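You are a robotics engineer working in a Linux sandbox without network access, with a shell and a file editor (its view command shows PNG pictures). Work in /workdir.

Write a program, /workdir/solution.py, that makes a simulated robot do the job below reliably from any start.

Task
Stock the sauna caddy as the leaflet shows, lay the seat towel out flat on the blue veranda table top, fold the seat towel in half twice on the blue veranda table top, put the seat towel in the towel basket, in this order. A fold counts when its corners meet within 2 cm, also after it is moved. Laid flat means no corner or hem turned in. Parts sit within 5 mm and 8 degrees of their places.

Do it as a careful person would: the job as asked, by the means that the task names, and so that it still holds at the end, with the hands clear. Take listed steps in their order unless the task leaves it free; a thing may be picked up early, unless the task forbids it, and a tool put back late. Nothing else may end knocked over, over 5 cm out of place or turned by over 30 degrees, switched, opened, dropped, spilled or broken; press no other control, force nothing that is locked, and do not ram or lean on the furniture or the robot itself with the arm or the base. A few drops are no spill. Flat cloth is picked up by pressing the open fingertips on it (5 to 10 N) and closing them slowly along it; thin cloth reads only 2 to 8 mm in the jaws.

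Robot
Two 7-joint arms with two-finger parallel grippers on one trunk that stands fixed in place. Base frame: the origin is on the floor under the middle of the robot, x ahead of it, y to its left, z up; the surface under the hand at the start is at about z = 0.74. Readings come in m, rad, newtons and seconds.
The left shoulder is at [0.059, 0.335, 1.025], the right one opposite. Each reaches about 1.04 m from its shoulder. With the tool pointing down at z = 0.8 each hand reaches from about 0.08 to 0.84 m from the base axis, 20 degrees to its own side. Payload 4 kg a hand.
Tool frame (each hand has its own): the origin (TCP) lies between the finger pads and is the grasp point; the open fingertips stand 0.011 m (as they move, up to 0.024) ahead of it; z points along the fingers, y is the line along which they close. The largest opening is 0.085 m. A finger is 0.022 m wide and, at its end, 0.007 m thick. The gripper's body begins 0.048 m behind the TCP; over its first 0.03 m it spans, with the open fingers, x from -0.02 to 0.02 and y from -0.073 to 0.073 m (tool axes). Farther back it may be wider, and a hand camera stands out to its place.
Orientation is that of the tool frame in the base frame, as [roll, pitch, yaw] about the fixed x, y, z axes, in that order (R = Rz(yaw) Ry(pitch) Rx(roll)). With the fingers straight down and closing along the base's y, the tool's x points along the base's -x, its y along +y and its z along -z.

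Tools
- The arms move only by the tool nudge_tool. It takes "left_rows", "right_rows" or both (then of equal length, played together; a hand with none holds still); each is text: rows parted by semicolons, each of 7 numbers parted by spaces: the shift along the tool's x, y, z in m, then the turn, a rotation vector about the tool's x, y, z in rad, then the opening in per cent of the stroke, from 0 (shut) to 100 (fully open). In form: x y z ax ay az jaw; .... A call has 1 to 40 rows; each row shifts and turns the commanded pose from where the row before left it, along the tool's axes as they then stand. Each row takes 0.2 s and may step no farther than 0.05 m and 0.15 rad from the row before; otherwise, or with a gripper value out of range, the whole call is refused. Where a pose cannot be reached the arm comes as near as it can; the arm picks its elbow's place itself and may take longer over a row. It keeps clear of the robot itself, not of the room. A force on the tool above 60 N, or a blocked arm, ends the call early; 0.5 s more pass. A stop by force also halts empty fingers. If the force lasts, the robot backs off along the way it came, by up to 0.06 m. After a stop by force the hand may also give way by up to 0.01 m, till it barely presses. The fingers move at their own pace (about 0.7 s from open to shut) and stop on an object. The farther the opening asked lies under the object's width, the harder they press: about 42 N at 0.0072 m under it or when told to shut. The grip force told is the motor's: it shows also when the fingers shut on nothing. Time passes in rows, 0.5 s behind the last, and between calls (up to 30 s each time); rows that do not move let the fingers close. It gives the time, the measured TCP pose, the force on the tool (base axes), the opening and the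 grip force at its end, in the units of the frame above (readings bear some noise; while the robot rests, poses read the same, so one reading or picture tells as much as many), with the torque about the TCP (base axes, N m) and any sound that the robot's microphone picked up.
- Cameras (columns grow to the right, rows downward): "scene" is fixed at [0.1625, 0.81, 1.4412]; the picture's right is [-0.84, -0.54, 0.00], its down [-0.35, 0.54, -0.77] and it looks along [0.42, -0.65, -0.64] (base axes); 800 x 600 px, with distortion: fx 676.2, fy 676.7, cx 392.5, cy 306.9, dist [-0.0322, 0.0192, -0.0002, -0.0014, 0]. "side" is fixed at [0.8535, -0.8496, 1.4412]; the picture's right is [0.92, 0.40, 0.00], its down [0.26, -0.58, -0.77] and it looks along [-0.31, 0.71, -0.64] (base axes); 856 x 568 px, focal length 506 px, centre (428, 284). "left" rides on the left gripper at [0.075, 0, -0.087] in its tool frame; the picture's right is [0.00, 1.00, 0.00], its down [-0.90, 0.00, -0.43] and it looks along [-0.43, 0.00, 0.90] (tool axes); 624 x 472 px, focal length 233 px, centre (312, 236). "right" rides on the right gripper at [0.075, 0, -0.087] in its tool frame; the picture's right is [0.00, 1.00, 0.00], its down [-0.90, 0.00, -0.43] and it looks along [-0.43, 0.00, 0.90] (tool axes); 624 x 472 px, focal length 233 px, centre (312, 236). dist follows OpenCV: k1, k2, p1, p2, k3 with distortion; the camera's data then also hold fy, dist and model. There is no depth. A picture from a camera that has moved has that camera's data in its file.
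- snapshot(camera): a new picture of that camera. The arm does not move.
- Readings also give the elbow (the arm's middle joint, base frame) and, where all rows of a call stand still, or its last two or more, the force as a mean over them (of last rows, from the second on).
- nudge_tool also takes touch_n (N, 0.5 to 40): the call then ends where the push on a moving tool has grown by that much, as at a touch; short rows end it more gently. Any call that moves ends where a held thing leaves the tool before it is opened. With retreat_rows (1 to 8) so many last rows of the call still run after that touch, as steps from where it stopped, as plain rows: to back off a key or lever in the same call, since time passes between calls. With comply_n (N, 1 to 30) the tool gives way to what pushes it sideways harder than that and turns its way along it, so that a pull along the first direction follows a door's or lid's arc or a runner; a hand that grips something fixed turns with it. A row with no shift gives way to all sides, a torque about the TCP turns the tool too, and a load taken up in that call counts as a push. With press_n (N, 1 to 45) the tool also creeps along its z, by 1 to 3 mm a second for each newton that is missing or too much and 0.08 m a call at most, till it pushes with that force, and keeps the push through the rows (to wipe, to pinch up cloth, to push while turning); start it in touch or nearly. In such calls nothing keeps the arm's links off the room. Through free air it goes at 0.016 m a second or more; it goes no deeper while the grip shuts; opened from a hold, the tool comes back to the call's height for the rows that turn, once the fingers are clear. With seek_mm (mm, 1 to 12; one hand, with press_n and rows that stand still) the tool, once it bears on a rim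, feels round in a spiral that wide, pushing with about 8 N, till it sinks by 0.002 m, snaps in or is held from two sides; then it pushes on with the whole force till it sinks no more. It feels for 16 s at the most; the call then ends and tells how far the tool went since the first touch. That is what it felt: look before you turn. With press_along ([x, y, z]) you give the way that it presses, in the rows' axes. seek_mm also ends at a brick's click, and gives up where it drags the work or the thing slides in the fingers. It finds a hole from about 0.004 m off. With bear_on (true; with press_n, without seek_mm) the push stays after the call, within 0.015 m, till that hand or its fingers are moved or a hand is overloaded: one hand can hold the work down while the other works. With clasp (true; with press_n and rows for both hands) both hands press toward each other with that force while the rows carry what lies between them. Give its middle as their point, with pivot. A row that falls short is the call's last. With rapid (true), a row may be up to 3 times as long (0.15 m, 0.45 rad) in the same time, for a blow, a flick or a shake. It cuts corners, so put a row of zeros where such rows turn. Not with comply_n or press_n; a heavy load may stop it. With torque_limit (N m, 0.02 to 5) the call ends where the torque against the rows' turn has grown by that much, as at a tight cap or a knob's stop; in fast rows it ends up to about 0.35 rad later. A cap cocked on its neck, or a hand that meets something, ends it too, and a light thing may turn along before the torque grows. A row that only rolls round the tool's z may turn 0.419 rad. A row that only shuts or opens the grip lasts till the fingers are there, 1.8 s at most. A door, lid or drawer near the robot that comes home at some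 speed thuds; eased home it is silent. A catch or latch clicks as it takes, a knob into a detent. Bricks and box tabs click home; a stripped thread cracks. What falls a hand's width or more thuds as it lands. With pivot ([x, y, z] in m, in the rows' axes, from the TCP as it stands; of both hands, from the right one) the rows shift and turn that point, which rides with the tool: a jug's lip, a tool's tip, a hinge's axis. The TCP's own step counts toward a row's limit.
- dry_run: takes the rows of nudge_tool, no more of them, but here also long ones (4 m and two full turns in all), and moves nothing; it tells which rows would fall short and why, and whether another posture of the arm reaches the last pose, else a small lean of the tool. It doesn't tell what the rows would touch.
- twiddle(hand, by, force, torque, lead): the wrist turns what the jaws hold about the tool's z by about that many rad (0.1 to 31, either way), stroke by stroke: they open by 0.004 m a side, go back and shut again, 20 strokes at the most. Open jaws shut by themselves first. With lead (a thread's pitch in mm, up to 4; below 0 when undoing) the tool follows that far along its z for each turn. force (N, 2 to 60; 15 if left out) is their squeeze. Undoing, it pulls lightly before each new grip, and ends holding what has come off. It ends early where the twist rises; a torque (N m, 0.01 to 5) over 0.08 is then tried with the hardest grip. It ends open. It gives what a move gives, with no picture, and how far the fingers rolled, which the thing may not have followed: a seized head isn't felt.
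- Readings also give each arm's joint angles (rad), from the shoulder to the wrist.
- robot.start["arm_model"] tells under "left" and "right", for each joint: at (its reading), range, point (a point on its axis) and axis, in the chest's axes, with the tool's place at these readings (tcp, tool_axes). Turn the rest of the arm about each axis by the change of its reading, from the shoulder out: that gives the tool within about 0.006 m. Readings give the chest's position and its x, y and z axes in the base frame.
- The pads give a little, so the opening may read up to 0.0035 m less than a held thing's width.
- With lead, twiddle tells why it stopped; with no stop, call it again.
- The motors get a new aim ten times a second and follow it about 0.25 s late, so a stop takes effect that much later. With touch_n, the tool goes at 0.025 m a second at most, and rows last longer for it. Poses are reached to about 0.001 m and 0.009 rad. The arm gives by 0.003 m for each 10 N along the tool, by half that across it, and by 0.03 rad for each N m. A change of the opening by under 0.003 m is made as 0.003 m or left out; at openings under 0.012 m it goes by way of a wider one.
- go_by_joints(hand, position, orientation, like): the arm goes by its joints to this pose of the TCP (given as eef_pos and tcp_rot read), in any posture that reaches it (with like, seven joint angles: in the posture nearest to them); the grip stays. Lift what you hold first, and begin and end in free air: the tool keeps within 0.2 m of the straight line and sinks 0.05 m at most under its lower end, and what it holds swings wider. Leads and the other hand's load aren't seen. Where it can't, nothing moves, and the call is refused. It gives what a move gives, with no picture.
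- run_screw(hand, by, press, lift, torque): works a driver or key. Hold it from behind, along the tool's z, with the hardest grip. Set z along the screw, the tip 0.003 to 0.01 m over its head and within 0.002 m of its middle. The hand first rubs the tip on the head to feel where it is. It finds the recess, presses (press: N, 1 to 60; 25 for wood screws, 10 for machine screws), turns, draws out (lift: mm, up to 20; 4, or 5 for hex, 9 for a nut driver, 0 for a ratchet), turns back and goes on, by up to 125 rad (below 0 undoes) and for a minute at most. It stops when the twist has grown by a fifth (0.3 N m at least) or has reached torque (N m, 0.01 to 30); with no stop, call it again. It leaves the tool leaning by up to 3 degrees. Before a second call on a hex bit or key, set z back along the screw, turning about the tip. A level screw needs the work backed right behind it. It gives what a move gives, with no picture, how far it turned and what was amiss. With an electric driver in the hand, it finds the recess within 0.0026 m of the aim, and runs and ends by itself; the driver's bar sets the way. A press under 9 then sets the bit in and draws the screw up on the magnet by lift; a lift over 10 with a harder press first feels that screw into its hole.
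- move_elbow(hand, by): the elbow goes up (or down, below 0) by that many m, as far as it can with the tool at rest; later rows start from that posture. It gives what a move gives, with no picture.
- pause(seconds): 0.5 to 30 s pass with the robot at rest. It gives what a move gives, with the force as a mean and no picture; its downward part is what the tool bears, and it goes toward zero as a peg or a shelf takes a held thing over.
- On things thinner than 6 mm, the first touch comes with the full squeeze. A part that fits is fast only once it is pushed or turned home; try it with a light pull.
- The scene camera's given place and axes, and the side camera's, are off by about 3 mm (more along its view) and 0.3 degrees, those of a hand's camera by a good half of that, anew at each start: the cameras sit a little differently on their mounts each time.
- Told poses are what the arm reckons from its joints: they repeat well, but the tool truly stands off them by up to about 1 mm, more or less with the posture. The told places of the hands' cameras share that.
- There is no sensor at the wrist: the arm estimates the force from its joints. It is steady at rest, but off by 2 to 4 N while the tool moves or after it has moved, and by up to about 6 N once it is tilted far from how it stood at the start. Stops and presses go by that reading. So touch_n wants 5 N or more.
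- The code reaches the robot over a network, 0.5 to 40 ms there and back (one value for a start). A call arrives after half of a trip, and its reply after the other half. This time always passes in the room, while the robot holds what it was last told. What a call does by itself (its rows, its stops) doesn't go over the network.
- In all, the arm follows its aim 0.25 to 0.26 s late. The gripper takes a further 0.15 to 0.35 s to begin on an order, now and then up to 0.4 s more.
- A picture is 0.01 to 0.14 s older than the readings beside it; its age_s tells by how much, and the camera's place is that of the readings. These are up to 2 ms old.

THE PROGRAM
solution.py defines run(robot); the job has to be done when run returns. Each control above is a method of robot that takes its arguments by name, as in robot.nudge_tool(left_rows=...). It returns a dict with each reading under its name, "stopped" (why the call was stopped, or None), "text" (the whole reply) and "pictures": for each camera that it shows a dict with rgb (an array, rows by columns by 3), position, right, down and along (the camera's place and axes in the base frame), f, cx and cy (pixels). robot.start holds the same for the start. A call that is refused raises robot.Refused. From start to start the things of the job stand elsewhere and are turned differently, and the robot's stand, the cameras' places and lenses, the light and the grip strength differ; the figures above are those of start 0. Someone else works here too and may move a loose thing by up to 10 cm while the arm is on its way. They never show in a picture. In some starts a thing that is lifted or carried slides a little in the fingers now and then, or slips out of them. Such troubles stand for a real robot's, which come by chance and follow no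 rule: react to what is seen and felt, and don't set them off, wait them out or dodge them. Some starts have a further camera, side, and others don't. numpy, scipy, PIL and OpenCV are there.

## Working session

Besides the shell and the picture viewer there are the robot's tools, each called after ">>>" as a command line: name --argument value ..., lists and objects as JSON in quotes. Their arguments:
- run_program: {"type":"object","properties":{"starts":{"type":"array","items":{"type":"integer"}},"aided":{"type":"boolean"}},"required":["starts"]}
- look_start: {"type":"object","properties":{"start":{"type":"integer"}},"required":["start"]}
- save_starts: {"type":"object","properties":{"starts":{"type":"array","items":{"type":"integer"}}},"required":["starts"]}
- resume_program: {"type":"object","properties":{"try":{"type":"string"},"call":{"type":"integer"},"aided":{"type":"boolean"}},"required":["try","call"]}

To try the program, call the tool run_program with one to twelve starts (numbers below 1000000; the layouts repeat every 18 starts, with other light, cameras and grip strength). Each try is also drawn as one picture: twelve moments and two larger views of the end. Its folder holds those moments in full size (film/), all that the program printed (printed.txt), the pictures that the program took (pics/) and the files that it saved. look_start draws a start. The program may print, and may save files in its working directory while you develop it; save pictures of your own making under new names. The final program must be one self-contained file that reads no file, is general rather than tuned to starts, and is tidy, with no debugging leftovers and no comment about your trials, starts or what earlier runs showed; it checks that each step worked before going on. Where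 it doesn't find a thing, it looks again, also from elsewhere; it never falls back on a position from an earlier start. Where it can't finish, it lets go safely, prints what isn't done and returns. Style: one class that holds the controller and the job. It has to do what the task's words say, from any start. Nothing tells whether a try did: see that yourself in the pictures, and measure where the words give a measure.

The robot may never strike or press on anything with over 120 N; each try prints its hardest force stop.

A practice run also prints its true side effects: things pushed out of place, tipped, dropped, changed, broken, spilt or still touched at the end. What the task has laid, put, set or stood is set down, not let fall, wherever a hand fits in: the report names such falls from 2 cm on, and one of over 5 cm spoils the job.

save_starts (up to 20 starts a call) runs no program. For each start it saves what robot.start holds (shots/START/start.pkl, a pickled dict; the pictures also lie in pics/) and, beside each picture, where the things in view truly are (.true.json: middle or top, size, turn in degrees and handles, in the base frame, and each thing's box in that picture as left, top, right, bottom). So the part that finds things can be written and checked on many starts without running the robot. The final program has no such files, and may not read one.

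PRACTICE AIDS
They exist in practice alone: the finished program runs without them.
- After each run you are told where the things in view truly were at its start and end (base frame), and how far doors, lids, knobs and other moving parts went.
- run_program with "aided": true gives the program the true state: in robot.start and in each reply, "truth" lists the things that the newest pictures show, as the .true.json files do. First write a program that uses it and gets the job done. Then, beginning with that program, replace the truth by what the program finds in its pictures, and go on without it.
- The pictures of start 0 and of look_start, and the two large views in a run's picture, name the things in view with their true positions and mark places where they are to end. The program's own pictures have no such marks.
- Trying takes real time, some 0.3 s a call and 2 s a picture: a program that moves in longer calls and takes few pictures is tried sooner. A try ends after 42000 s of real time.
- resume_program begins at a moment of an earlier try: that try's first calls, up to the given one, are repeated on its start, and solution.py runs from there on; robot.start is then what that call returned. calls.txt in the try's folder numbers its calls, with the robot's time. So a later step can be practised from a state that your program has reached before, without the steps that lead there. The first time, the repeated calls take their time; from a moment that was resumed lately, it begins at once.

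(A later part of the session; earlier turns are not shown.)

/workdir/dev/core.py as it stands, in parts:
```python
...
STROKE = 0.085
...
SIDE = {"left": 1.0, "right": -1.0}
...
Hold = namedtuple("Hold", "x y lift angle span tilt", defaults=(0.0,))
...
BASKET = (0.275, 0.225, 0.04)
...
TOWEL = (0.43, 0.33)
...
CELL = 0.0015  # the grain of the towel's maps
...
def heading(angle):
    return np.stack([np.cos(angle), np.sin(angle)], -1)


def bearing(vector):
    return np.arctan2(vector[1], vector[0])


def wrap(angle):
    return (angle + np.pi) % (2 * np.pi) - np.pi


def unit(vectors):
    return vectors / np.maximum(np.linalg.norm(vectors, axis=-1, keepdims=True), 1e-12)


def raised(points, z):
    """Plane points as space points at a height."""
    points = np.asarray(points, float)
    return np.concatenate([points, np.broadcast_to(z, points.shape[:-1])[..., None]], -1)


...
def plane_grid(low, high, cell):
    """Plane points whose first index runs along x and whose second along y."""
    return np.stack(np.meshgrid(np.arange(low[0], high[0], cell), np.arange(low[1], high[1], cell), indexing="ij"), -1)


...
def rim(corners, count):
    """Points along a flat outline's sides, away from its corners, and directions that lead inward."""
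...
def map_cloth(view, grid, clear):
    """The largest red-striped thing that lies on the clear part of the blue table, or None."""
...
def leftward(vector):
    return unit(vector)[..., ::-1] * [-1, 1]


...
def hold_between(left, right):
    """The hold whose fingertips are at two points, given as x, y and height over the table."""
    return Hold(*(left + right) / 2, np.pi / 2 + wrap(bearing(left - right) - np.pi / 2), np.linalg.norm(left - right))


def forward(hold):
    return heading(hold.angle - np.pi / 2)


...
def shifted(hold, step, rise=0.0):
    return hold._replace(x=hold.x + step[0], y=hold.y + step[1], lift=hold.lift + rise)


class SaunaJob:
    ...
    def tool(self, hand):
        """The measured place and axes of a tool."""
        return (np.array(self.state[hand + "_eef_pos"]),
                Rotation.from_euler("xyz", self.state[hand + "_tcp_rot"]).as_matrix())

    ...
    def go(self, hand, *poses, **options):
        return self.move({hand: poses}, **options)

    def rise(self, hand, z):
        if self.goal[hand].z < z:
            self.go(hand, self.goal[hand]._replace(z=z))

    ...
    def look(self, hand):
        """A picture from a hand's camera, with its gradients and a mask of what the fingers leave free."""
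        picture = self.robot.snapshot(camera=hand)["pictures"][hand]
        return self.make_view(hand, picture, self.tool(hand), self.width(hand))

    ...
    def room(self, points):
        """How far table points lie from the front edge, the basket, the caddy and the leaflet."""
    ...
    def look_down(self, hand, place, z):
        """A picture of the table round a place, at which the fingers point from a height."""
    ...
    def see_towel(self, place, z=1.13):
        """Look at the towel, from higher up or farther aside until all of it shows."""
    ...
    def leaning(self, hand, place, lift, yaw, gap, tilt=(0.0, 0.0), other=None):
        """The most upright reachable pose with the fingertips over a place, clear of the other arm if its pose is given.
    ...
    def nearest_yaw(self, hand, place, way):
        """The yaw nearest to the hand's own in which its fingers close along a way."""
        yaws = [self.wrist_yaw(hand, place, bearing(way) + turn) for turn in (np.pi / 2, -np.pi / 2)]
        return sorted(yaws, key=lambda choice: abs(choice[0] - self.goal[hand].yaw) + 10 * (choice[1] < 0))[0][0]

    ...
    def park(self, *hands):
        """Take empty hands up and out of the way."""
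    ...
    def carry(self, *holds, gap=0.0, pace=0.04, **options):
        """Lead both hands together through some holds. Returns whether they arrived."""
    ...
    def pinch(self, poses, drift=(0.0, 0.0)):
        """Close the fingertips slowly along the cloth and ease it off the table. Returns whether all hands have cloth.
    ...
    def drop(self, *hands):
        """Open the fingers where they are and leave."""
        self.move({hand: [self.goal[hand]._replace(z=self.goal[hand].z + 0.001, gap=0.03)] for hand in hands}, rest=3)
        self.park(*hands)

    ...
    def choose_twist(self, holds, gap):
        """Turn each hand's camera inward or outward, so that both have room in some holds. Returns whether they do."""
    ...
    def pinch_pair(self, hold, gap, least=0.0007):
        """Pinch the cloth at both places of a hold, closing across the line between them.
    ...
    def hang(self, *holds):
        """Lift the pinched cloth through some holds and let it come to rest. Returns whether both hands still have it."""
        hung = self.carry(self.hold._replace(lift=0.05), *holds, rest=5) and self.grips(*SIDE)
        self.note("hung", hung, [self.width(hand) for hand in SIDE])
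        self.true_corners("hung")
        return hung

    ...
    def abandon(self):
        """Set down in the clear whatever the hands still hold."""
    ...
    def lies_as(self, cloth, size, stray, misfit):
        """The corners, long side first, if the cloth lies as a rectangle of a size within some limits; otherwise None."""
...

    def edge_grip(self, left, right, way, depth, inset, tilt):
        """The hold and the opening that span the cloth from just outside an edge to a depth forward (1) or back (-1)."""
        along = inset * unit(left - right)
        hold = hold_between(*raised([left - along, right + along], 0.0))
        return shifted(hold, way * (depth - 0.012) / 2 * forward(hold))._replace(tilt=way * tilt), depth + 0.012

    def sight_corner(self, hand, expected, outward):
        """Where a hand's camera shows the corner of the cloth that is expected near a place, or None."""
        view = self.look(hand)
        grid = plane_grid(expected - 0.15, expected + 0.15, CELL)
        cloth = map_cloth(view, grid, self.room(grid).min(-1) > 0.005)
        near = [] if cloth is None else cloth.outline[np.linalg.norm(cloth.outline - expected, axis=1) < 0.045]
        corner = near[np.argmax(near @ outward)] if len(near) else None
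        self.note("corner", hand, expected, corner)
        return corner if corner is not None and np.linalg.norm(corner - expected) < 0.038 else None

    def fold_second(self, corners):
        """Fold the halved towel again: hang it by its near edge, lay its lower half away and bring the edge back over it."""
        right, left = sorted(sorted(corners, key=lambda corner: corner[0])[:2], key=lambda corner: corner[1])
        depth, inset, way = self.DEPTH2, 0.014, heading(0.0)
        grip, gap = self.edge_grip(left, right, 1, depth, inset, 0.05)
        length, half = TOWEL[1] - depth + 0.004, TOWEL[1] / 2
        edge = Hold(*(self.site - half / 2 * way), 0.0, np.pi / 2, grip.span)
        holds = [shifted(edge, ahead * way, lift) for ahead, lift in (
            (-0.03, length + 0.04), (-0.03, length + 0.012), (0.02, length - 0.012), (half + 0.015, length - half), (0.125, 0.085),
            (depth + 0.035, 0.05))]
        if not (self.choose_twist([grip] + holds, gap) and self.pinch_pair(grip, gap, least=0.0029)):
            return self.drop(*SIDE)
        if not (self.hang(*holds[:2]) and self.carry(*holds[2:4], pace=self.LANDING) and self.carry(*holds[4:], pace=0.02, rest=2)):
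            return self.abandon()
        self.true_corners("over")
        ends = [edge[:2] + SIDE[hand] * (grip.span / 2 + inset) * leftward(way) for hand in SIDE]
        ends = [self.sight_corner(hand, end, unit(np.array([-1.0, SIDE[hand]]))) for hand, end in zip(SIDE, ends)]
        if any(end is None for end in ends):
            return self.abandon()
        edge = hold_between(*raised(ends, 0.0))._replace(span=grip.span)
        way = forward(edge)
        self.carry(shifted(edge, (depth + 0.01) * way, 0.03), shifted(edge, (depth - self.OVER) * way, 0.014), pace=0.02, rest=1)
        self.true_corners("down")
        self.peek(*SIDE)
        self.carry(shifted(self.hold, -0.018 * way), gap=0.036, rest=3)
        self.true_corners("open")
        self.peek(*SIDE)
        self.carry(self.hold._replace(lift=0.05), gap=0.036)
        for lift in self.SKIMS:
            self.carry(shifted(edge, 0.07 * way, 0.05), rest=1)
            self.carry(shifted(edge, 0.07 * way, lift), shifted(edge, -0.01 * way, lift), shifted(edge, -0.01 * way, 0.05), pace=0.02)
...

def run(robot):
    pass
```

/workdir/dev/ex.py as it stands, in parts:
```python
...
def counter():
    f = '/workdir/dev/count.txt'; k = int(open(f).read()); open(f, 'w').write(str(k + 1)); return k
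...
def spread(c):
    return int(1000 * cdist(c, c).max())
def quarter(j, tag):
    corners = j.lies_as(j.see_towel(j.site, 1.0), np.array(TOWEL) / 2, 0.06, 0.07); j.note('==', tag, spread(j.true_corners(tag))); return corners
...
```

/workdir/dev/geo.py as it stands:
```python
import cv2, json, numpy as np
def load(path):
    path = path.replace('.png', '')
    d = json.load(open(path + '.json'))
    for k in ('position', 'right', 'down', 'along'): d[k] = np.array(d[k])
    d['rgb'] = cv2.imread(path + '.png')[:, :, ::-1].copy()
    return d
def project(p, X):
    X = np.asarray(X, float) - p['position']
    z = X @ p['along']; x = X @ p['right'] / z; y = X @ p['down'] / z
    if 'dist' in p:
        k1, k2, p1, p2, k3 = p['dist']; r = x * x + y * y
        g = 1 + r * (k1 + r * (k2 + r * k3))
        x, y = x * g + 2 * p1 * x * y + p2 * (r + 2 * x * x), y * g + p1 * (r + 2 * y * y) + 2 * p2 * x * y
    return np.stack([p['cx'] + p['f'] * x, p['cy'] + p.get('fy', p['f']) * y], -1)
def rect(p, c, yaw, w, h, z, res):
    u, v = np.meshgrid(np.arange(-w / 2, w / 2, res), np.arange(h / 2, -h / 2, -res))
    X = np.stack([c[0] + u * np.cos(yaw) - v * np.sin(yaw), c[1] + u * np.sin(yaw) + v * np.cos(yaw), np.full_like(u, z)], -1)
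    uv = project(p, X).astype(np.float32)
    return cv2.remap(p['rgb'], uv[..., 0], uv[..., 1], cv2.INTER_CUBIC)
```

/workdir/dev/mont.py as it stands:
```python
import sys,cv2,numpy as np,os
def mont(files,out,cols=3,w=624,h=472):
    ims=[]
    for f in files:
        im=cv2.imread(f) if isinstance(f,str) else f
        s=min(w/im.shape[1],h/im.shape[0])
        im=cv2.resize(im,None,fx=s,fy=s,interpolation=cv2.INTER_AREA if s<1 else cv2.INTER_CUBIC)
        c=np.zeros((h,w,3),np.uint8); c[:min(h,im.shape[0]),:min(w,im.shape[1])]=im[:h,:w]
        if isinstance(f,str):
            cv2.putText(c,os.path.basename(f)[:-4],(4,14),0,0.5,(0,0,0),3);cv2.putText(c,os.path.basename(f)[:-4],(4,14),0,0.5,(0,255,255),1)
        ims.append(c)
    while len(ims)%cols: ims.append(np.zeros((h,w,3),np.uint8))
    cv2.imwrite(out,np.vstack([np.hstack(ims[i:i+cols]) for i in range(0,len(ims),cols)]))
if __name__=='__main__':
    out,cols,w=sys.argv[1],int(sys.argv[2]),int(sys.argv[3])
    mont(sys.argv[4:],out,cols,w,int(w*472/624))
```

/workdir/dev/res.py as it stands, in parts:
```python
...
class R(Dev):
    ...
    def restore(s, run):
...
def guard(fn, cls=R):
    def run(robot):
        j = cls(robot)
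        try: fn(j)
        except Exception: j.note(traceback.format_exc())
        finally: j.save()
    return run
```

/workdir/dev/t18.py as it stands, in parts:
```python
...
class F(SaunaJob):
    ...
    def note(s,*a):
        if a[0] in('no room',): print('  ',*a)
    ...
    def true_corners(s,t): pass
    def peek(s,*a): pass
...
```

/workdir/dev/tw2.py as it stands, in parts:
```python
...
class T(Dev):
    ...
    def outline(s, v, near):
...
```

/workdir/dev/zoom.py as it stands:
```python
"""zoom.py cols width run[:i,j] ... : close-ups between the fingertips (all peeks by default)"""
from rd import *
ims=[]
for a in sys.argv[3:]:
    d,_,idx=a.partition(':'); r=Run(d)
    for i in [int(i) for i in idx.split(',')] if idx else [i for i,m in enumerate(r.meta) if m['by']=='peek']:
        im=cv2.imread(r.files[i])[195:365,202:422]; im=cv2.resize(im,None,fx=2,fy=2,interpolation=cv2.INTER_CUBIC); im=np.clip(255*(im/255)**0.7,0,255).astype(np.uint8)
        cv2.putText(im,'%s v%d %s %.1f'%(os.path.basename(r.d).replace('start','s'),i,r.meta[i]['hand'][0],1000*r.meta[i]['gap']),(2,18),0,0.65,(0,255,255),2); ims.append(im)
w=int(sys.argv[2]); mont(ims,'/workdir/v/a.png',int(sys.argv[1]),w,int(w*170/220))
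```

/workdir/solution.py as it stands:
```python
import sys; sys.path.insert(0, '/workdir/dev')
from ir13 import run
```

>>> resume_program --try "033_start11" --call 284 --aided true

```text
start 11: the program ran to its end; ended at 532 s after 34 calls; force stops 0; side effects: none; picture: runs/036_start11/film.png
truly, at the start (base frame, m): sauna caddy middle [0.518, 0.431, 0.751], turned -89.0 degrees; brown scent bottle middle [0.473, 0.252, 0.785], turned -10.0 degrees; green scent bottle middle [0.456, 0.054, 0.785], turned 76.0 degrees; grey scent bottle middle [0.583, 0.138, 0.785], turned 20.0 degrees; foot balm pot middle [0.299, 0.191, 0.766], turned 135.0 degrees; round yellow soap middle [0.364, 0.019, 0.758], turned -65.0 degrees; round bath brush middle [0.482, 0.181, 0.773], turned -59.0 degrees; berry cordial can middle [0.591, 0.212, 0.786], turned 46.0 degrees; berry cordial can middle [0.641, -0.006, 0.786], turned 26.0 degrees; seat towel middle [0.446, -0.115, 0.759], its own corners [[0.456, -0.01, 0.741], [0.511, -0.158, 0.741], [0.392, -0.23, 0.742], [0.347, -0.063, 0.756]], 27% lying open; blue veranda table top top [0.62, -0.05, 0.74], turned -90.0 degrees; towel basket top [0.538, -0.43, 0.745], turned -114.0 degrees; towel basket middle [0.538, -0.43, 0.76], turned -114.0 degrees; sauna caddy leaflet middle [0.83, 0.223, 0.873], turned -95.0 degrees
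truly, at the end (base frame, m): sauna caddy middle [0.518, 0.431, 0.751], turned -89.0 degrees; brown scent bottle middle [0.561, 0.468, 0.793], turned -92.0 degrees; green scent bottle middle [0.563, 0.397, 0.793], turned 136.0 degrees; grey scent bottle middle [0.483, 0.466, 0.793], turned 19.0 degrees; foot balm pot middle [0.484, 0.395, 0.774], turned 135.0 degrees; round yellow soap middle [0.405, 0.463, 0.766], turned -65.0 degrees; round bath brush middle [0.407, 0.393, 0.781], turned -59.0 degrees; berry cordial can middle [0.639, 0.399, 0.794], turned 39.0 degrees; berry cordial can middle [0.637, 0.47, 0.794], turned 25.0 degrees; seat towel middle [0.516, -0.453, 0.751], its own corners [[0.458, -0.353, 0.761], [0.472, -0.352, 0.785], [0.46, -0.334, 0.746], [0.463, -0.337, 0.752]], 24% lying open; blue veranda table top top [0.62, -0.05, 0.74], turned -90.0 degrees; towel basket top [0.538, -0.43, 0.745], turned -114.0 degrees; towel basket middle [0.538, -0.43, 0.76], turned -114.0 degrees
/workdir/dev/core.py:949: RuntimeWarning: invalid value encountered in arccos
  if (z - TABLE) * np.tan(np.arccos(-tool_axes(pose)[2, 2])) < back + 0.005:
```

>>> resume_program --try "033_start11" --call 284 --aided true

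```text
start 11: the program ran to its end; ended at 558 s after 42 calls; force stops 0; side effects: none; picture: runs/037_start11/film.png
truly, at the start (base frame, m): sauna caddy middle [0.518, 0.431, 0.751], turned -89.0 degrees; brown scent bottle middle [0.473, 0.252, 0.785], turned -10.0 degrees; green scent bottle middle [0.456, 0.054, 0.785], turned 76.0 degrees; grey scent bottle middle [0.583, 0.138, 0.785], turned 20.0 degrees; foot balm pot middle [0.299, 0.191, 0.766], turned 135.0 degrees; round yellow soap middle [0.364, 0.019, 0.758], turned -65.0 degrees; round bath brush middle [0.482, 0.181, 0.773], turned -59.0 degrees; berry cordial can middle [0.591, 0.212, 0.786], turned 46.0 degrees; berry cordial can middle [0.641, -0.006, 0.786], turned 26.0 degrees; seat towel middle [0.446, -0.115, 0.759], its own corners [[0.456, -0.01, 0.741], [0.511, -0.158, 0.741], [0.392, -0.23, 0.742], [0.347, -0.063, 0.756]], 27% lying open; blue veranda table top top [0.62, -0.05, 0.74], turned -90.0 degrees; towel basket top [0.538, -0.43, 0.745], turned -114.0 degrees; towel basket middle [0.538, -0.43, 0.76], turned -114.0 degrees; sauna caddy leaflet middle [0.83, 0.223, 0.873], turned -95.0 degrees
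truly, at the end (base frame, m): sauna caddy middle [0.518, 0.431, 0.751], turned -89.0 degrees; brown scent bottle middle [0.561, 0.468, 0.793], turned -92.0 degrees; green scent bottle middle [0.563, 0.397, 0.793], turned 136.0 degrees; grey scent bottle middle [0.483, 0.466, 0.793], turned 19.0 degrees; foot balm pot middle [0.484, 0.395, 0.774], turned 135.0 degrees; round yellow soap middle [0.405, 0.463, 0.766], turned -65.0 degrees; round bath brush middle [0.407, 0.393, 0.781], turned -59.0 degrees; berry cordial can middle [0.639, 0.399, 0.794], turned 39.0 degrees; berry cordial can middle [0.637, 0.47, 0.794], turned 25.0 degrees; seat towel middle [0.503, -0.408, 0.752], its own corners [[0.443, -0.337, 0.791], [0.459, -0.365, 0.786], [0.431, -0.344, 0.784], [0.442, -0.335, 0.791]], 24% lying open; blue veranda table top top [0.62, -0.05, 0.74], turned -90.0 degrees; towel basket top [0.538, -0.43, 0.745], turned -114.0 degrees; towel basket middle [0.538, -0.43, 0.76], turned -114.0 degrees
/workdir/dev/core.py:949: RuntimeWarning: invalid value encountered in arccos
  if (z - TABLE) * np.tan(np.arccos(-tool_axes(pose)[2, 2])) < back + 0.005:
```

```bash
cd /workdir; for d in $(ls -d runs/03[67]*); do echo $d; tail -n +6 $d/log.txt | cut -c1-260; done; python dev/rd.py 036_start11 4 400 1:9; cp v/a.png v/b.png;  python dev/rd.py 037_start11 4 400 2:12
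```

```text
runs/036_start11
[0 v-1 t482 r0] VAR {'mode': 'one', 'depth': 0.05, 'lift': 0.08}
[2 v0 t483 r1] sheet [13. -7. -3.  3.] stray 6.0 area 1.033
[3 v0 t483 r2] == start [368. -59. 750.] [[-12, -5, 21], [-6, -19, -9], [-14, -15, -4]] spread 33 top 0.771
[6 v0 t490 r10] touch 0.7546 [0.7, -1.8, 0.9]
[7 v0 t497 r43] slid [1.3, 1.1, 2.2] 0.7545
[11 v1 t502 r50] == slid [598. -63. 750.] [[-2, 13, 21], [-18, 13, -9], [-12, 19, -4]] spread 34 top 0.771
[13 v2 t506 r52] sheet [15. -5. -4.  2.] stray 11.3 area 1.035
[16 v2 t514 r59] touch right [ 0.633 -0.219  0.761 -0.414 -0.     0.07   0.062] 0.0001
[17 v2 t517 r79] shut [(0.0083, [1.1, -3.9, 8.5])]
[18 v2 t520 r95] eased [0.0076]
[20 v3 t520 r96] == pinched [598. -60. 751.] [[0, 9, 23], [-16, 13, -10], [-9, 20, -5]] spread 36 top 0.783
[22 v3 t522 r106] == before [ 535. -196.  746.] [[2, 22, 8], [-12, 11, -5], [-5, 16, 1]] spread 23 top 0.853
[25 v4 t524 r115] == over [ 508. -255.  750.] [[5, 22, 6], [-12, 8, -9], [-7, 13, -7]] spread 26 top 0.852
[28 v5 t526 r130] == in [ 463. -344.  762.] [[14, 0, 23], [1, 18, -16], [4, 16, -10]] spread 44 top 0.788
[34 v7 t532 r145] == stowed [ 458. -353.  761.] [[14, 1, 24], [2, 19, -15], [5, 16, -9]] spread 44 top 0.785
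runs/037_start11
[0 v-1 t482 r0] VAR {'mode': 'two', 'depth': 0.05, 'lift': 0.06}
[2 v0 t483 r1] sheet [13. -7. -3.  3.] stray 6.0 area 1.033
[3 v0 t483 r2] == start [368. -59. 750.] [[-12, -5, 21], [-6, -19, -9], [-14, -15, -4]] spread 33 top 0.771
[6 v0 t490 r10] touch 0.7546 [0.7, -1.8, 0.9]
[7 v0 t497 r39] slid [1.3, 1.1, 2.2] 0.7545
[11 v1 t503 r46] == slid [598. -63. 750.] [[-2, 13, 21], [-18, 13, -9], [-12, 19, -4]] spread 34 top 0.771
[13 v2 t506 r48] sheet [16. -5. -4.  2.] stray 11.3 area 1.034
[13 v2 t506 r49] twist False {'left': 9.42477796076938, 'right': -9.42477796076938} [array([ 0.55, -0.18,  0.76,  4.59, -0.01,  0.02,  0.06]), array([ 0.71, -0.25,  0.76, -5.27,  0.07,  0.01,  0.06])]
[19 v2 t527 r65] touch left [ 0.555 -0.184  0.759  4.591 -0.007  0.02   0.062] 0.0022
[20 v2 t529 r72] touch right [ 0.711 -0.253  0.759 -5.274  0.069  0.011  0.062] 0.0027
[21 v2 t532 r95] shut [(0.0112, [8.5, -6.4, 3.0]), (0.0065, [-11.0, 2.2, 8.4])]
[22 v2 t535 r114] eased [0.0112, 0.0072]
[25 v4 t535 r117] == pinched [592. -45. 755.] [[1, 14, 19], [-7, 12, -14], [0, 18, -10]] spread 34 top 0.792
[27 v4 t537 r131] == before [ 548. -160.  753.] [[-2, 14, 20], [-7, 10, -12], [0, 15, -7]] spread 32 top 0.83
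  [30] STOP stopped in row 5 (right hand): the held thing left the tool; the commanded pose is now the measured one
[31 v6 t539 r142] == over [ 479. -218.  753.] [[2, 14, 23], [-12, 3, -11], [-4, 13, -8]] spread 38 top 0.831
[33 v6 t542 r158] == in [ 444. -333.  792.] [[17, -28, -6], [-11, -7, -7], [0, 2, 0]] spread 35 top 0.792
[42 v9 t558 r178] == stowed [ 443. -337.  791.] [[16, -28, -5], [-12, -7, -7], [-1, 2, 0]] spread 35 top 0.791
```

View /workdir/v/b.png

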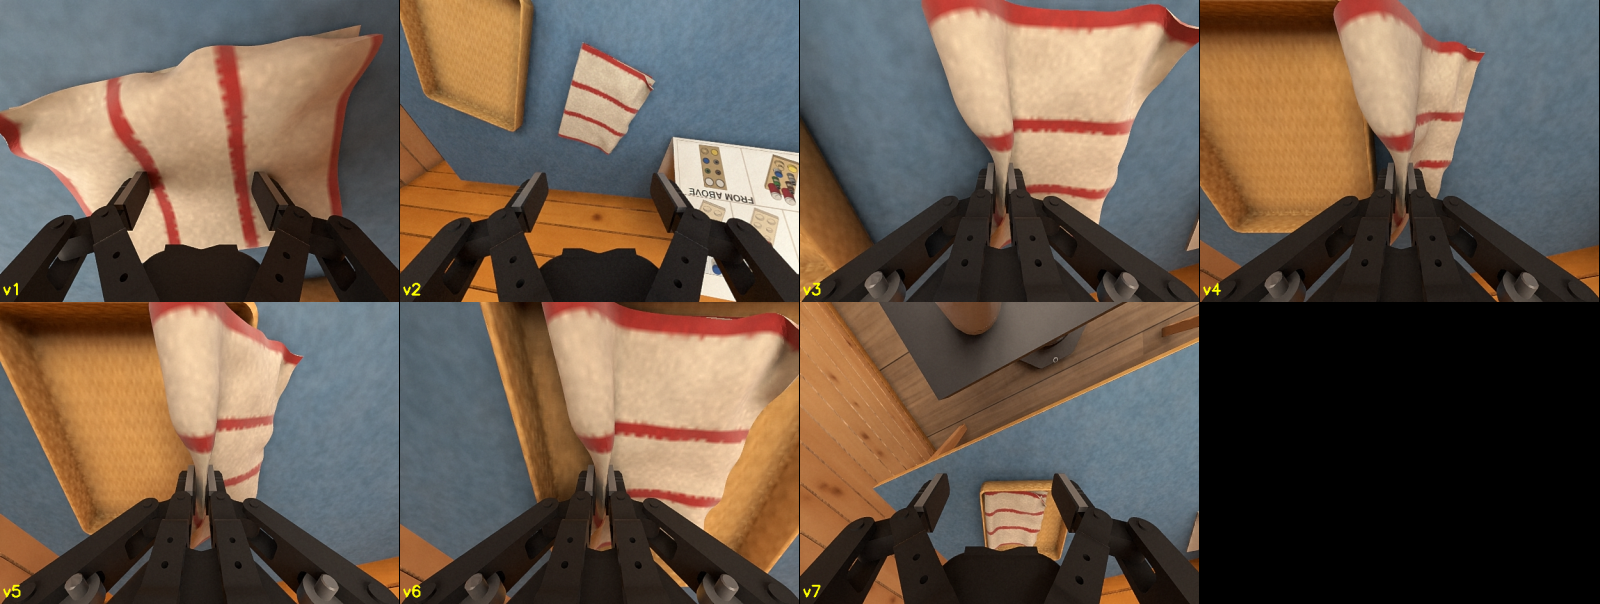

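```bash
cd /workdir
sed -i 's/if (z - TABLE) \* np.tan(np.arccos(-tool_axes(pose)\[2, 2\])) < back + 0.005:/if (z - TABLE) * np.linalg.norm(tool_axes(pose)[:2, 2]) < back + 0.005:/' dev/core.py; python dev/rd.py 033_start11 4 470 6 8 10 12 7 9 11 13
```

```text
(no output)
```

View /workdir/v/a.png

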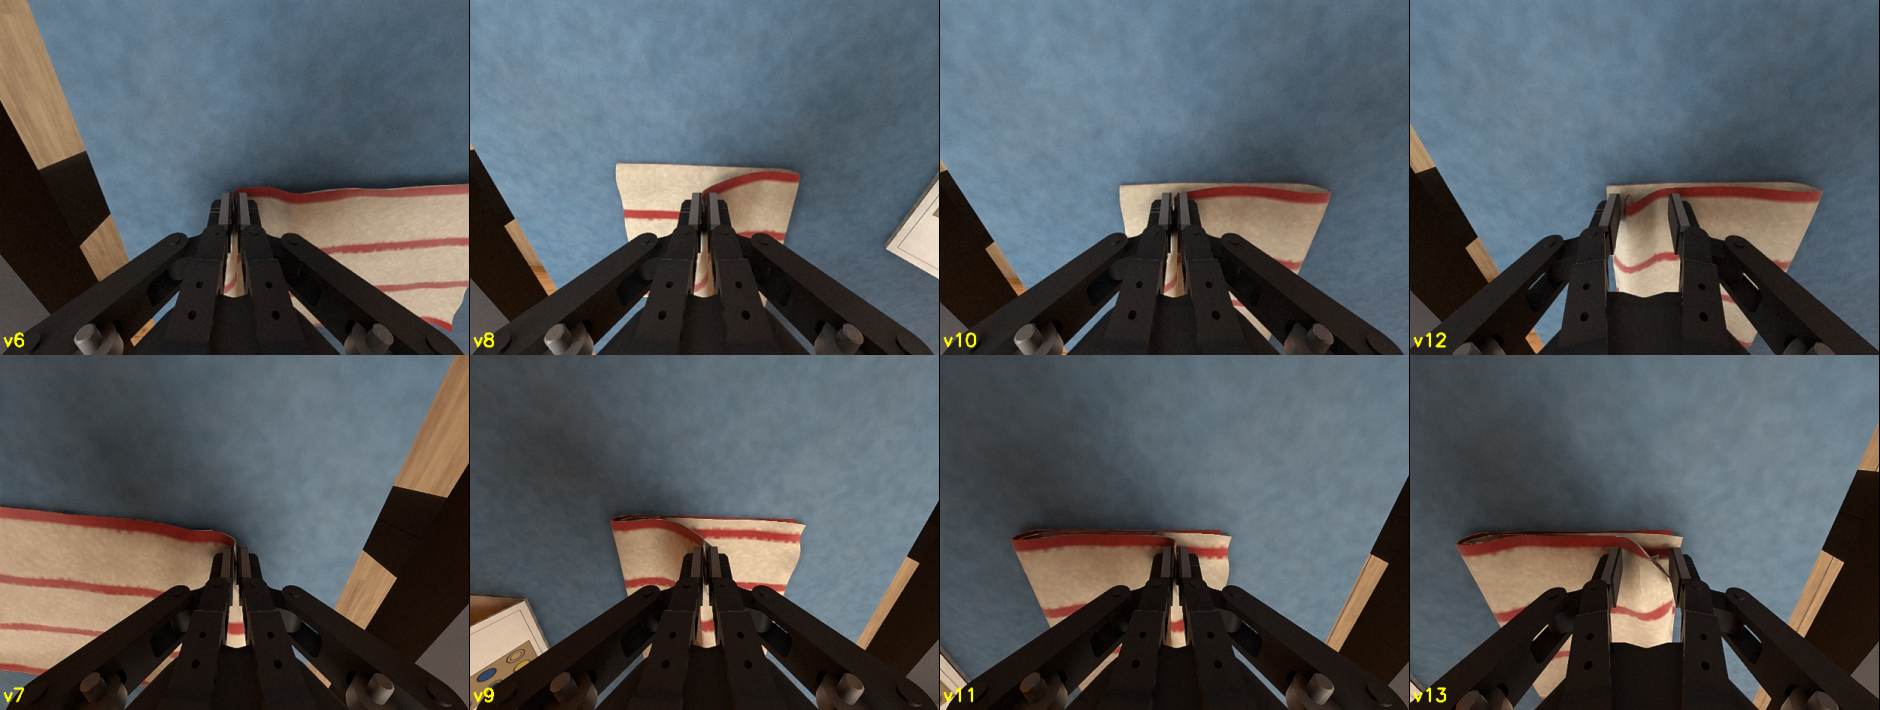

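```bash
cd /workdir; cp dev/core.py dev/core_037.py; python - <<'E'
s=open('dev/core.py').read()
old=s[s.index("    def edge_grip("):s.index("def run(robot):")]
new='''    def sight_corner(self, hand, expected, outward):
        """Where a hand's camera shows the corner of the cloth that is expected near a place, or None."""
        view = self.look(hand)
        grid = plane_grid(expected - 0.15, expected + 0.15, CELL)
        cloth = map_cloth(view, grid, self.room(grid).min(-1) > 0.005)
        near = [] if cloth is None else cloth.outline[np.linalg.norm(cloth.outline - expected, axis=1) < 0.045]
        corner = near[np.argmax(near @ outward)] if len(near) else None
        self.note("corner", hand, expected, corner)
        return corner if corner is not None and np.linalg.norm(corner - expected) < 0.038 else None

    def fold_second(self, corners):
        """Fold the halved towel again: hang it by its near edge, lay its lower half away and bring the edge back over it."""
        right, left = sorted(sorted(corners, key=lambda corner: corner[0])[:2], key=lambda corner: corner[1])
        depth, inset, gap, way = self.DEPTH2, self.INSET2, self.GAP2, heading(0.0)
        grip = hold_between(*raised([left, right], 0.0))
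        grip = shifted(grip, (depth - gap / 2) * forward(grip))._replace(span=grip.span - 2 * inset, tilt=self.TILT2)
        length, half = TOWEL[1] - depth + 0.004, TOWEL[1] / 2
        edge = Hold(*(self.site - half / 2 * way), 0.0, np.pi / 2, grip.span)
        holds = [shifted(edge, ahead * way, lift) for ahead, lift in (
            (-0.03, length + 0.04), (-0.03, length + 0.012), (0.02, length - 0.012), (half + 0.015, length - half), (0.125, 0.085),
            (depth + 0.035, 0.05))]
        if not (self.choose_twist([grip] + holds, gap) and self.pinch_pair(grip, gap, least=0.0029)):
            return self.drop(*SIDE)
        if not (self.hang(*holds[:2]) and self.carry(*holds[2:4], pace=self.LANDING) and self.carry(*holds[4:], pace=0.02, rest=2)):
            return self.abandon()
        self.true_corners("over")
        ends = [edge[:2] + SIDE[hand] * (grip.span / 2 + inset) * leftward(way) for hand in SIDE]
        ends = [self.sight_corner(hand, end, unit(np.array([-1.0, SIDE[hand]]))) for hand, end in zip(SIDE, ends)]
        if any(end is None for end in ends):
            return self.abandon()
        edge = hold_between(*raised(ends, 0.0))._replace(span=grip.span)
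        way = forward(edge)
        edge = shifted(edge, ends[1] + (grip.span / 2 + inset - 0.003) * leftward(way) - edge[:2])
        self.carry(shifted(edge, (depth + 0.01) * way, 0.03), shifted(edge, (depth - self.OVER) * way, 0.014), pace=0.02, rest=1)
        self.true_corners("down")
        self.peek(*SIDE)
        self.carry(shifted(self.hold, -0.018 * way), gap=0.036, rest=3)
        self.true_corners("open")
        self.peek(*SIDE)
        self.carry(self.hold._replace(lift=0.15), gap=0.036)
        self.park(*SIDE)

    def turn_stack(self, corners, place, way):
        """Slide the folded towel under the right hand's open fingers to a place, turning its far edge toward a way."""
        middle, across = corners.mean(0), corners[1] - corners[0] + corners[2] - corners[3]
        turn = wrap(bearing(way) - bearing(-leftward(across) * np.sign(across[1])))
        path = [self.leaning("right", middle + share * (place - middle), 0.0, share * turn - 0.6, STROKE) for share in np.linspace(0, 1, 16)]
        self.park("left")
        if self.go("right", *(path[0]._replace(z=path[0].z + lift) for lift in (0.1, 0.025)), rest=1):
            self.go("right", path[0], touch_n=5)
            lift = self.tool("right")[0][2] - path[0].z - 0.0005
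            self.go("right", *(pose._replace(z=pose.z + lift) for pose in path), rest=1)
        self.park("right")

    def stow(self, corners):
        """Pinch the folded towel's last crease into a ridge, and draw the towel by it over the basket's rim."""
        depth, gap, inward = self.DEPTH3, self.DEPTH3 + 0.012, heading(self.basket[2] - np.pi / 2)
        near, far = sorted(sorted(corners, key=lambda corner: corner[1])[:2], key=lambda corner: corner[0])
        way, wall = leftward(near - far), self.basket[:2] - BASKET[1] / 2 * inward
        place = (near + far) / 2 - (depth - gap / 2) * way
        pose = self.leaning("right", place, 0.0, self.nearest_yaw("right", place, way), gap, -0.07 * way)
        yaw = pose.yaw + wrap(bearing(inward) - bearing(way))
        self.park("left")
        self.go("right", *(pose._replace(z=pose.z + lift) for lift in (0.1, 0.025)), rest=1)
        if not self.pinch({"right": pose}, -way):
            return self.drop("right")
        self.true_corners("pinched")
        path = [self.leaning("right", wall + along * inward, lift, yaw, 0.0) for along, lift in (
            (-0.05, 0.03), (-0.03, self.LIFT3), (0.02, self.LIFT3), (0.05, 0.045), (0.1, 0.035), (0.165, 0.02), (0.172, 0.014))]
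        self.go("right", *path[:3], pace=0.02)
        self.true_corners("rim")
        self.peek("right")
        self.go("right", *path[3:], pace=0.02)
        self.true_corners("in")
        self.go("right", self.leaning("right", wall + 0.177 * inward, 0.018, yaw, 0.03), rest=3)
        self.rise("right", 0.9)


'''
open('dev/core.py','w').write(s.replace(old,new))
E
cat > dev/ir14.py <<'E'
from ex import *
def main(j):
    j.restore('012_start11'); k = counter(); v = VARIANTS[k % len(VARIANTS)]
    j.__dict__.update(BASE); j.__dict__.update(v); j.note('VAR', v)
    corners = j.lies_as(j.see_towel(j.site + (-0.05, -0.08), 1.08), (TOWEL[1], TOWEL[0] / 2), 0.03, 0.04); j.true_corners('half'); j.note(corners)
    j.fold_second(corners)
    corners = quarter(j, 'fold')
    if not j.STOW: return
    inward = heading(j.basket[2] - np.pi / 2); way = unit(inward + (0, -1)); place = j.basket[:2] - BASKET[1] / 2 * inward - 0.16 * way
    j.turn_stack(corners, place, way)
    corners = j.lies_as(j.see_towel(place, 1.0), np.array(TOWEL) / 2, 0.06, 0.07); j.true_corners('turned')
    j.stow(corners)
    j.look_down('right', j.basket[:2], 0.95); j.note('== stowed', spread(j.true_corners('stowed')))
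BASE = dict(LANDING=0.04, DEPTH2=0.056, GAP2=0.05, INSET2=0.016, TILT2=0.03, OVER=0.008, DEPTH3=0.05, LIFT3=0.062, STOW=True)
VARIANTS = [{}, dict(INSET2=0.035), dict(DEPTH2=0.048, GAP2=0.06, INSET2=0.035, TILT2=0.05)]
run = guard(main)
E
echo 0 > dev/count.txt; sed -i 's/ir13/ir14/' solution.py
```

```text
(no output)
```

>>> resume_program --try "033_start11" --call 248 --aided true

```text
start 11: the program ran to its end; ended at 525 s after 60 calls; force stops 0; side effects: none; picture: runs/038_start11/film.png
truly, at the start (base frame, m): sauna caddy middle [0.518, 0.431, 0.751], turned -89.0 degrees; brown scent bottle middle [0.473, 0.252, 0.785], turned -10.0 degrees; green scent bottle middle [0.456, 0.054, 0.785], turned 76.0 degrees; grey scent bottle middle [0.583, 0.138, 0.785], turned 20.0 degrees; foot balm pot middle [0.299, 0.191, 0.766], turned 135.0 degrees; round yellow soap middle [0.364, 0.019, 0.758], turned -65.0 degrees; round bath brush middle [0.482, 0.181, 0.773], turned -59.0 degrees; berry cordial can middle [0.591, 0.212, 0.786], turned 46.0 degrees; berry cordial can middle [0.641, -0.006, 0.786], turned 26.0 degrees; seat towel middle [0.446, -0.115, 0.759], its own corners [[0.456, -0.01, 0.741], [0.511, -0.158, 0.741], [0.392, -0.23, 0.742], [0.347, -0.063, 0.756]], 27% lying open; blue veranda table top top [0.62, -0.05, 0.74], turned -90.0 degrees; towel basket top [0.538, -0.43, 0.745], turned -114.0 degrees; towel basket middle [0.538, -0.43, 0.76], turned -114.0 degrees; sauna caddy leaflet middle [0.83, 0.223, 0.873], turned -95.0 degrees
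truly, at the end (base frame, m): sauna caddy middle [0.518, 0.431, 0.751], turned -89.0 degrees; brown scent bottle middle [0.561, 0.468, 0.793], turned -92.0 degrees; green scent bottle middle [0.563, 0.397, 0.793], turned 136.0 degrees; grey scent bottle middle [0.483, 0.466, 0.793], turned 19.0 degrees; foot balm pot middle [0.484, 0.395, 0.774], turned 135.0 degrees; round yellow soap middle [0.405, 0.463, 0.766], turned -65.0 degrees; round bath brush middle [0.407, 0.393, 0.781], turned -59.0 degrees; berry cordial can middle [0.639, 0.399, 0.794], turned 39.0 degrees; berry cordial can middle [0.637, 0.47, 0.794], turned 25.0 degrees; seat towel middle [0.527, -0.434, 0.751], its own corners [[0.451, -0.366, 0.75], [0.465, -0.339, 0.75], [0.472, -0.304, 0.746], [0.48, -0.304, 0.75]], 26% lying open; blue veranda table top top [0.62, -0.05, 0.74], turned -90.0 degrees; towel basket top [0.538, -0.43, 0.745], turned -114.0 degrees; towel basket middle [0.538, -0.43, 0.76], turned -114.0 degrees
```

>>> resume_program --try "033_start11" --call 248 --aided true

```text
start 11: the program ran to its end; ended at 472 s after 23 calls; force stops 0; side effects: none; picture: runs/039_start11/film.png
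truly, at the start (base frame, m): sauna caddy middle [0.518, 0.431, 0.751], turned -89.0 degrees; brown scent bottle middle [0.473, 0.252, 0.785], turned -10.0 degrees; green scent bottle middle [0.456, 0.054, 0.785], turned 76.0 degrees; grey scent bottle middle [0.583, 0.138, 0.785], turned 20.0 degrees; foot balm pot middle [0.299, 0.191, 0.766], turned 135.0 degrees; round yellow soap middle [0.364, 0.019, 0.758], turned -65.0 degrees; round bath brush middle [0.482, 0.181, 0.773], turned -59.0 degrees; berry cordial can middle [0.591, 0.212, 0.786], turned 46.0 degrees; berry cordial can middle [0.641, -0.006, 0.786], turned 26.0 degrees; seat towel middle [0.446, -0.115, 0.759], its own corners [[0.456, -0.01, 0.741], [0.511, -0.158, 0.741], [0.392, -0.23, 0.742], [0.347, -0.063, 0.756]], 27% lying open; blue veranda table top top [0.62, -0.05, 0.74], turned -90.0 degrees; towel basket top [0.538, -0.43, 0.745], turned -114.0 degrees; towel basket middle [0.538, -0.43, 0.76], turned -114.0 degrees; sauna caddy leaflet middle [0.83, 0.223, 0.873], turned -95.0 degrees
truly, at the end (base frame, m): sauna caddy middle [0.518, 0.431, 0.751], turned -89.0 degrees; brown scent bottle middle [0.561, 0.468, 0.793], turned -92.0 degrees; green scent bottle middle [0.563, 0.397, 0.793], turned 136.0 degrees; grey scent bottle middle [0.483, 0.466, 0.793], turned 19.0 degrees; foot balm pot middle [0.484, 0.395, 0.774], turned 135.0 degrees; round yellow soap middle [0.405, 0.463, 0.766], turned -65.0 degrees; round bath brush middle [0.407, 0.393, 0.781], turned -59.0 degrees; berry cordial can middle [0.639, 0.399, 0.794], turned 39.0 degrees; berry cordial can middle [0.637, 0.47, 0.794], turned 25.0 degrees; seat towel middle [0.493, 0.045, 0.744], its own corners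 [[0.334, -0.051, 0.741], [0.329, -0.048, 0.756], [0.652, -0.055, 0.761], [0.66, -0.051, 0.748]], 48% lying open; blue veranda table top top [0.62, -0.05, 0.74], turned -90.0 degrees; towel basket top [0.538, -0.43, 0.745], turned -114.0 degrees; towel basket middle [0.538, -0.43, 0.76], turned -114.0 degrees; sauna caddy leaflet middle [0.83, 0.223, 0.873], turned -95.0 degrees
```

>>> resume_program --try "033_start11" --call 248 --aided true

```text
start 11: the program ran to its end; ended at 527 s after 60 calls; force stops 0; side effects: none; picture: runs/040_start11/film.png
truly, at the start (base frame, m): sauna caddy middle [0.518, 0.431, 0.751], turned -89.0 degrees; brown scent bottle middle [0.473, 0.252, 0.785], turned -10.0 degrees; green scent bottle middle [0.456, 0.054, 0.785], turned 76.0 degrees; grey scent bottle middle [0.583, 0.138, 0.785], turned 20.0 degrees; foot balm pot middle [0.299, 0.191, 0.766], turned 135.0 degrees; round yellow soap middle [0.364, 0.019, 0.758], turned -65.0 degrees; round bath brush middle [0.482, 0.181, 0.773], turned -59.0 degrees; berry cordial can middle [0.591, 0.212, 0.786], turned 46.0 degrees; berry cordial can middle [0.641, -0.006, 0.786], turned 26.0 degrees; seat towel middle [0.446, -0.115, 0.759], its own corners [[0.456, -0.01, 0.741], [0.511, -0.158, 0.741], [0.392, -0.23, 0.742], [0.347, -0.063, 0.756]], 27% lying open; blue veranda table top top [0.62, -0.05, 0.74], turned -90.0 degrees; towel basket top [0.538, -0.43, 0.745], turned -114.0 degrees; towel basket middle [0.538, -0.43, 0.76], turned -114.0 degrees; sauna caddy leaflet middle [0.83, 0.223, 0.873], turned -95.0 degrees
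truly, at the end (base frame, m): sauna caddy middle [0.518, 0.431, 0.751], turned -89.0 degrees; brown scent bottle middle [0.561, 0.468, 0.793], turned -92.0 degrees; green scent bottle middle [0.563, 0.397, 0.793], turned 136.0 degrees; grey scent bottle middle [0.483, 0.466, 0.793], turned 19.0 degrees; foot balm pot middle [0.484, 0.395, 0.774], turned 135.0 degrees; round yellow soap middle [0.405, 0.463, 0.766], turned -65.0 degrees; round bath brush middle [0.407, 0.393, 0.781], turned -59.0 degrees; berry cordial can middle [0.639, 0.399, 0.794], turned 39.0 degrees; berry cordial can middle [0.637, 0.47, 0.794], turned 25.0 degrees; seat towel middle [0.537, -0.439, 0.751], its own corners [[0.457, -0.349, 0.748], [0.473, -0.337, 0.754], [0.467, -0.314, 0.746], [0.536, -0.314, 0.746]], 28% lying open; blue veranda table top top [0.62, -0.05, 0.74], turned -90.0 degrees; towel basket top [0.538, -0.43, 0.745], turned -114.0 degrees; towel basket middle [0.538, -0.43, 0.76], turned -114.0 degrees
```

```bash
cd /workdir; for d in $(ls -d runs/0* | tail -3); do echo $d; tail -n +6 $d/log.txt | grep -v touch | cut -c1-200; done; python dev/zoom.py 8 230 038_start11 039_start11 040_start11
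```

```text
runs/038_start11
[0 v-1 t429 r0] VAR {}
[4 v1 t433 r3] sheet [ 9.  4. -1.  4.] stray 5.2 area 1.041
[5 v1 t433 r4] C half [[324, -54, 1], [326, -56, 16], [653, -54, 19], [660, -50, 7]] 0.76
[5 v1 t433 r4] [[ 0.3245 -0.0597]
 [ 0.664  -0.0597]
 [ 0.6573  0.1593]
 [ 0.3287  0.1593]]
[12 v1 t454 r40] shut [(0.0079, [-2.2, -0.4, 9.3]), (0.0068, [-0.1, -1.7, 8.0])]
[13 v1 t457 r55] eased [0.004, 0.0068]
[16 v3 t461 r70] hung True [0.004, 0.0068]
[17 v3 t461 r71] C hung [[369, -74, 269], [364, -78, 276], [410, -62, 10], [360, -65, 0]] 1.048
[20 v3 t467 r96] C over [[491, -73, 28], [486, -77, 35], [416, -64, 0], [382, -53, 0]] 0.809
[21 v4 t467 r96] corner left [0.4075 0.1345] [0.4045 0.151 ]
[22 v5 t467 r97] corner right [ 0.4075 -0.0845] [ 0.3925 -0.053 ]
[24 v5 t469 r107] C down [[447, -46, 2], [431, -49, 3], [390, -61, 0], [376, -51, 1]] 0.776
[28 v7 t470 r115] C open [[442, -52, 3], [426, -48, 3], [390, -61, 0], [375, -51, 2]] 0.773
[34 v10 t482 r124] sheet [ 9.  2.  6. 12.] stray 9.8 area 1.085
[35 v10 t482 r125] C fold [[442, -52, 3], [426, -48, 3], [390, -61, 0], [375, -51, 2]] 0.773
[35 v10 t482 r125] == fold 67
[42 v11 t502 r154] sheet [ 7.  5. 10. 12.] stray 11.2 area 1.103
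[43 v11 t502 r155] C turned [[519, -123, 4], [524, -101, 4], [515, -70, 0], [526, -57, 2]] 0.773
[47 v11 t513 r178] shut [(0.0047, [0.7, -3.5, 8.7])]
[48 v11 t516 r191] eased [0.0043]
[50 v12 t516 r192] C pinched [[518, -124, 4], [522, -101, 4], [511, -72, 0], [522, -58, 3]] 0.782
[52 v12 t518 r204] C rim [[505, -242, 3], [518, -214, 4], [516, -191, 0], [530, -181, 2]] 0.833
[55 v13 t521 r219] C in [[452, -361, 9], [466, -334, 9], [473, -298, 5], [481, -299, 9]] 0.784
[60 v14 t525 r230] C stowed [[451, -366, 9], [465, -339, 9], [472, -304, 5], [480, -304, 9]] 0.776
[60 v14 t525 r230] == stowed 68
runs/039_start11
[0 v-1 t429 r0] VAR {'INSET2': 0.035}
[4 v1 t433 r3] sheet [9. 4. 0. 4.] stray 4.1 area 1.043
[5 v1 t433 r3] C half [[324, -54, 1], [326, -56, 16], [653, -54, 19], [660, -50, 7]] 0.76
[5 v1 t433 r3] [[ 0.3245 -0.0597]
 [ 0.6637 -0.0597]
 [ 0.6584  0.1593]
 [ 0.3282  0.1593]]
[12 v1 t454 r34] shut [(0.0032, [-1.7, 0.0, 7.9]), (0.0065, [-0.1, -1.9, 8.8])]
[13 v1 t457 r47] eased [0.0025, 0.0065]
[22 v5 t472 r60] sheet [116.  56. 103.  52.] stray 12.6 area 2.021
[23 v5 t472 r61] C fold [[334, -51, 0], [329, -48, 15], [652, -55, 20], [660, -51, 7]] 0.762
[23 v5 t472 r61] == fold 331
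[23 v5 t472 r61] Traceback (most recent call last):
  File "/workdir/dev/res.py", line 33, in run
    try: fn(j)
         ~~^^^
  File "/workdir/dev/ir14.py", line 10, in main
    j.turn_stack(corners, place, way)
    ~~~~~~~~~~~~^^^^^^^^^^^^^^^^^^^^^
  File "/workdir/dev/core.py", line 1373, in turn_stack
    middle, across = corners.mean(0), corners[1] - corners[0] + corners[2] - corners[3]
                     ^^^^^^^^^^^^
AttributeError: 'NoneType' object has no attribute 'mean'

runs/040_start11
[0 v-1 t429 r0] VAR {'DEPTH2': 0.048, 'GAP2': 0.06, 'INSET2': 0.035, 'TILT2': 0.05}
[4 v1 t433 r3] sheet [10.  4. -1.  4.] stray 5.6 area 1.042
[5 v1 t433 r3] C half [[324, -54, 1], [326, -56, 16], [653, -54, 19], [660, -50, 7]] 0.76
[5 v1 t433 r3] [[ 0.3245 -0.0597]
 [ 0.6642 -0.0597]
 [ 0.6569  0.1593]
 [ 0.3282  0.1593]]
[12 v1 t455 r34] shut [(0.0068, [-0.7, -0.9, 10.6]), (0.0043, [0.8, -0.2, 11.1])]
[13 v1 t458 r50] eased [0.0036, 0.004]
[16 v3 t461 r66] hung True [0.0036, 0.004]
[17 v3 t461 r67] C hung [[369, -80, 300], [375, -74, 311], [426, -93, 31], [386, -54, 0]] 1.068
[20 v3 t466 r87] C over [[481, -79, 50], [488, -73, 62], [436, -98, 0], [392, -42, 0]] 0.818
[21 v4 t466 r87] corner left [0.4075 0.1345] [0.397  0.1195]
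[22 v5 t466 r88] corner right [ 0.4075 -0.0845] [ 0.421 -0.098]
[24 v5 t468 r97] C down [[452, -93, 14], [458, -86, 25], [436, -99, 0], [393, -41, 0]] 0.782
[28 v7 t469 r104] C open [[435, -94, 5], [421, -89, 30], [425, -101, 0], [383, -40, 0]] 0.78
[34 v10 t482 r115] sheet [ 7. 31. 16. 11.] stray 41.4 area 1.167
[35 v10 t482 r116] C fold [[436, -95, 3], [408, -93, 31], [425, -101, 0], [381, -40, 0]] 0.778
[35 v10 t482 r116] == fold 77
[42 v11 t504 r164] sheet [16. 12. 20. 35.] stray 33.7 area 1.224
[43 v11 t504 r165] C turned [[519, -111, 2], [525, -88, 17], [515, -72, 0], [579, -72, 0]] 0.767
[47 v11 t516 r192] shut [(0.0036, [2.0, -4.2, 8.2])]
[48 v11 t518 r208] eased [0.0032]
[50 v12 t518 r209] C pinched [[519, -110, 2], [526, -83, 17], [513, -71, 0], [584, -72, 0]] 0.784
[52 v12 t521 r223] C rim [[515, -237, 2], [525, -218, 13], [521, -195, 0], [584, -217, 0]] 0.833
[55 v13 t523 r240] C in [[458, -346, 7], [473, -333, 12], [467, -310, 5], [539, -314, 5]] 0.785
[60 v14 t527 r250] C stowed [[457, -349, 7], [473, -337, 13], [467, -314, 5], [536, -314, 5]] 0.776
[60 v14 t527 r250] == stowed 86
```

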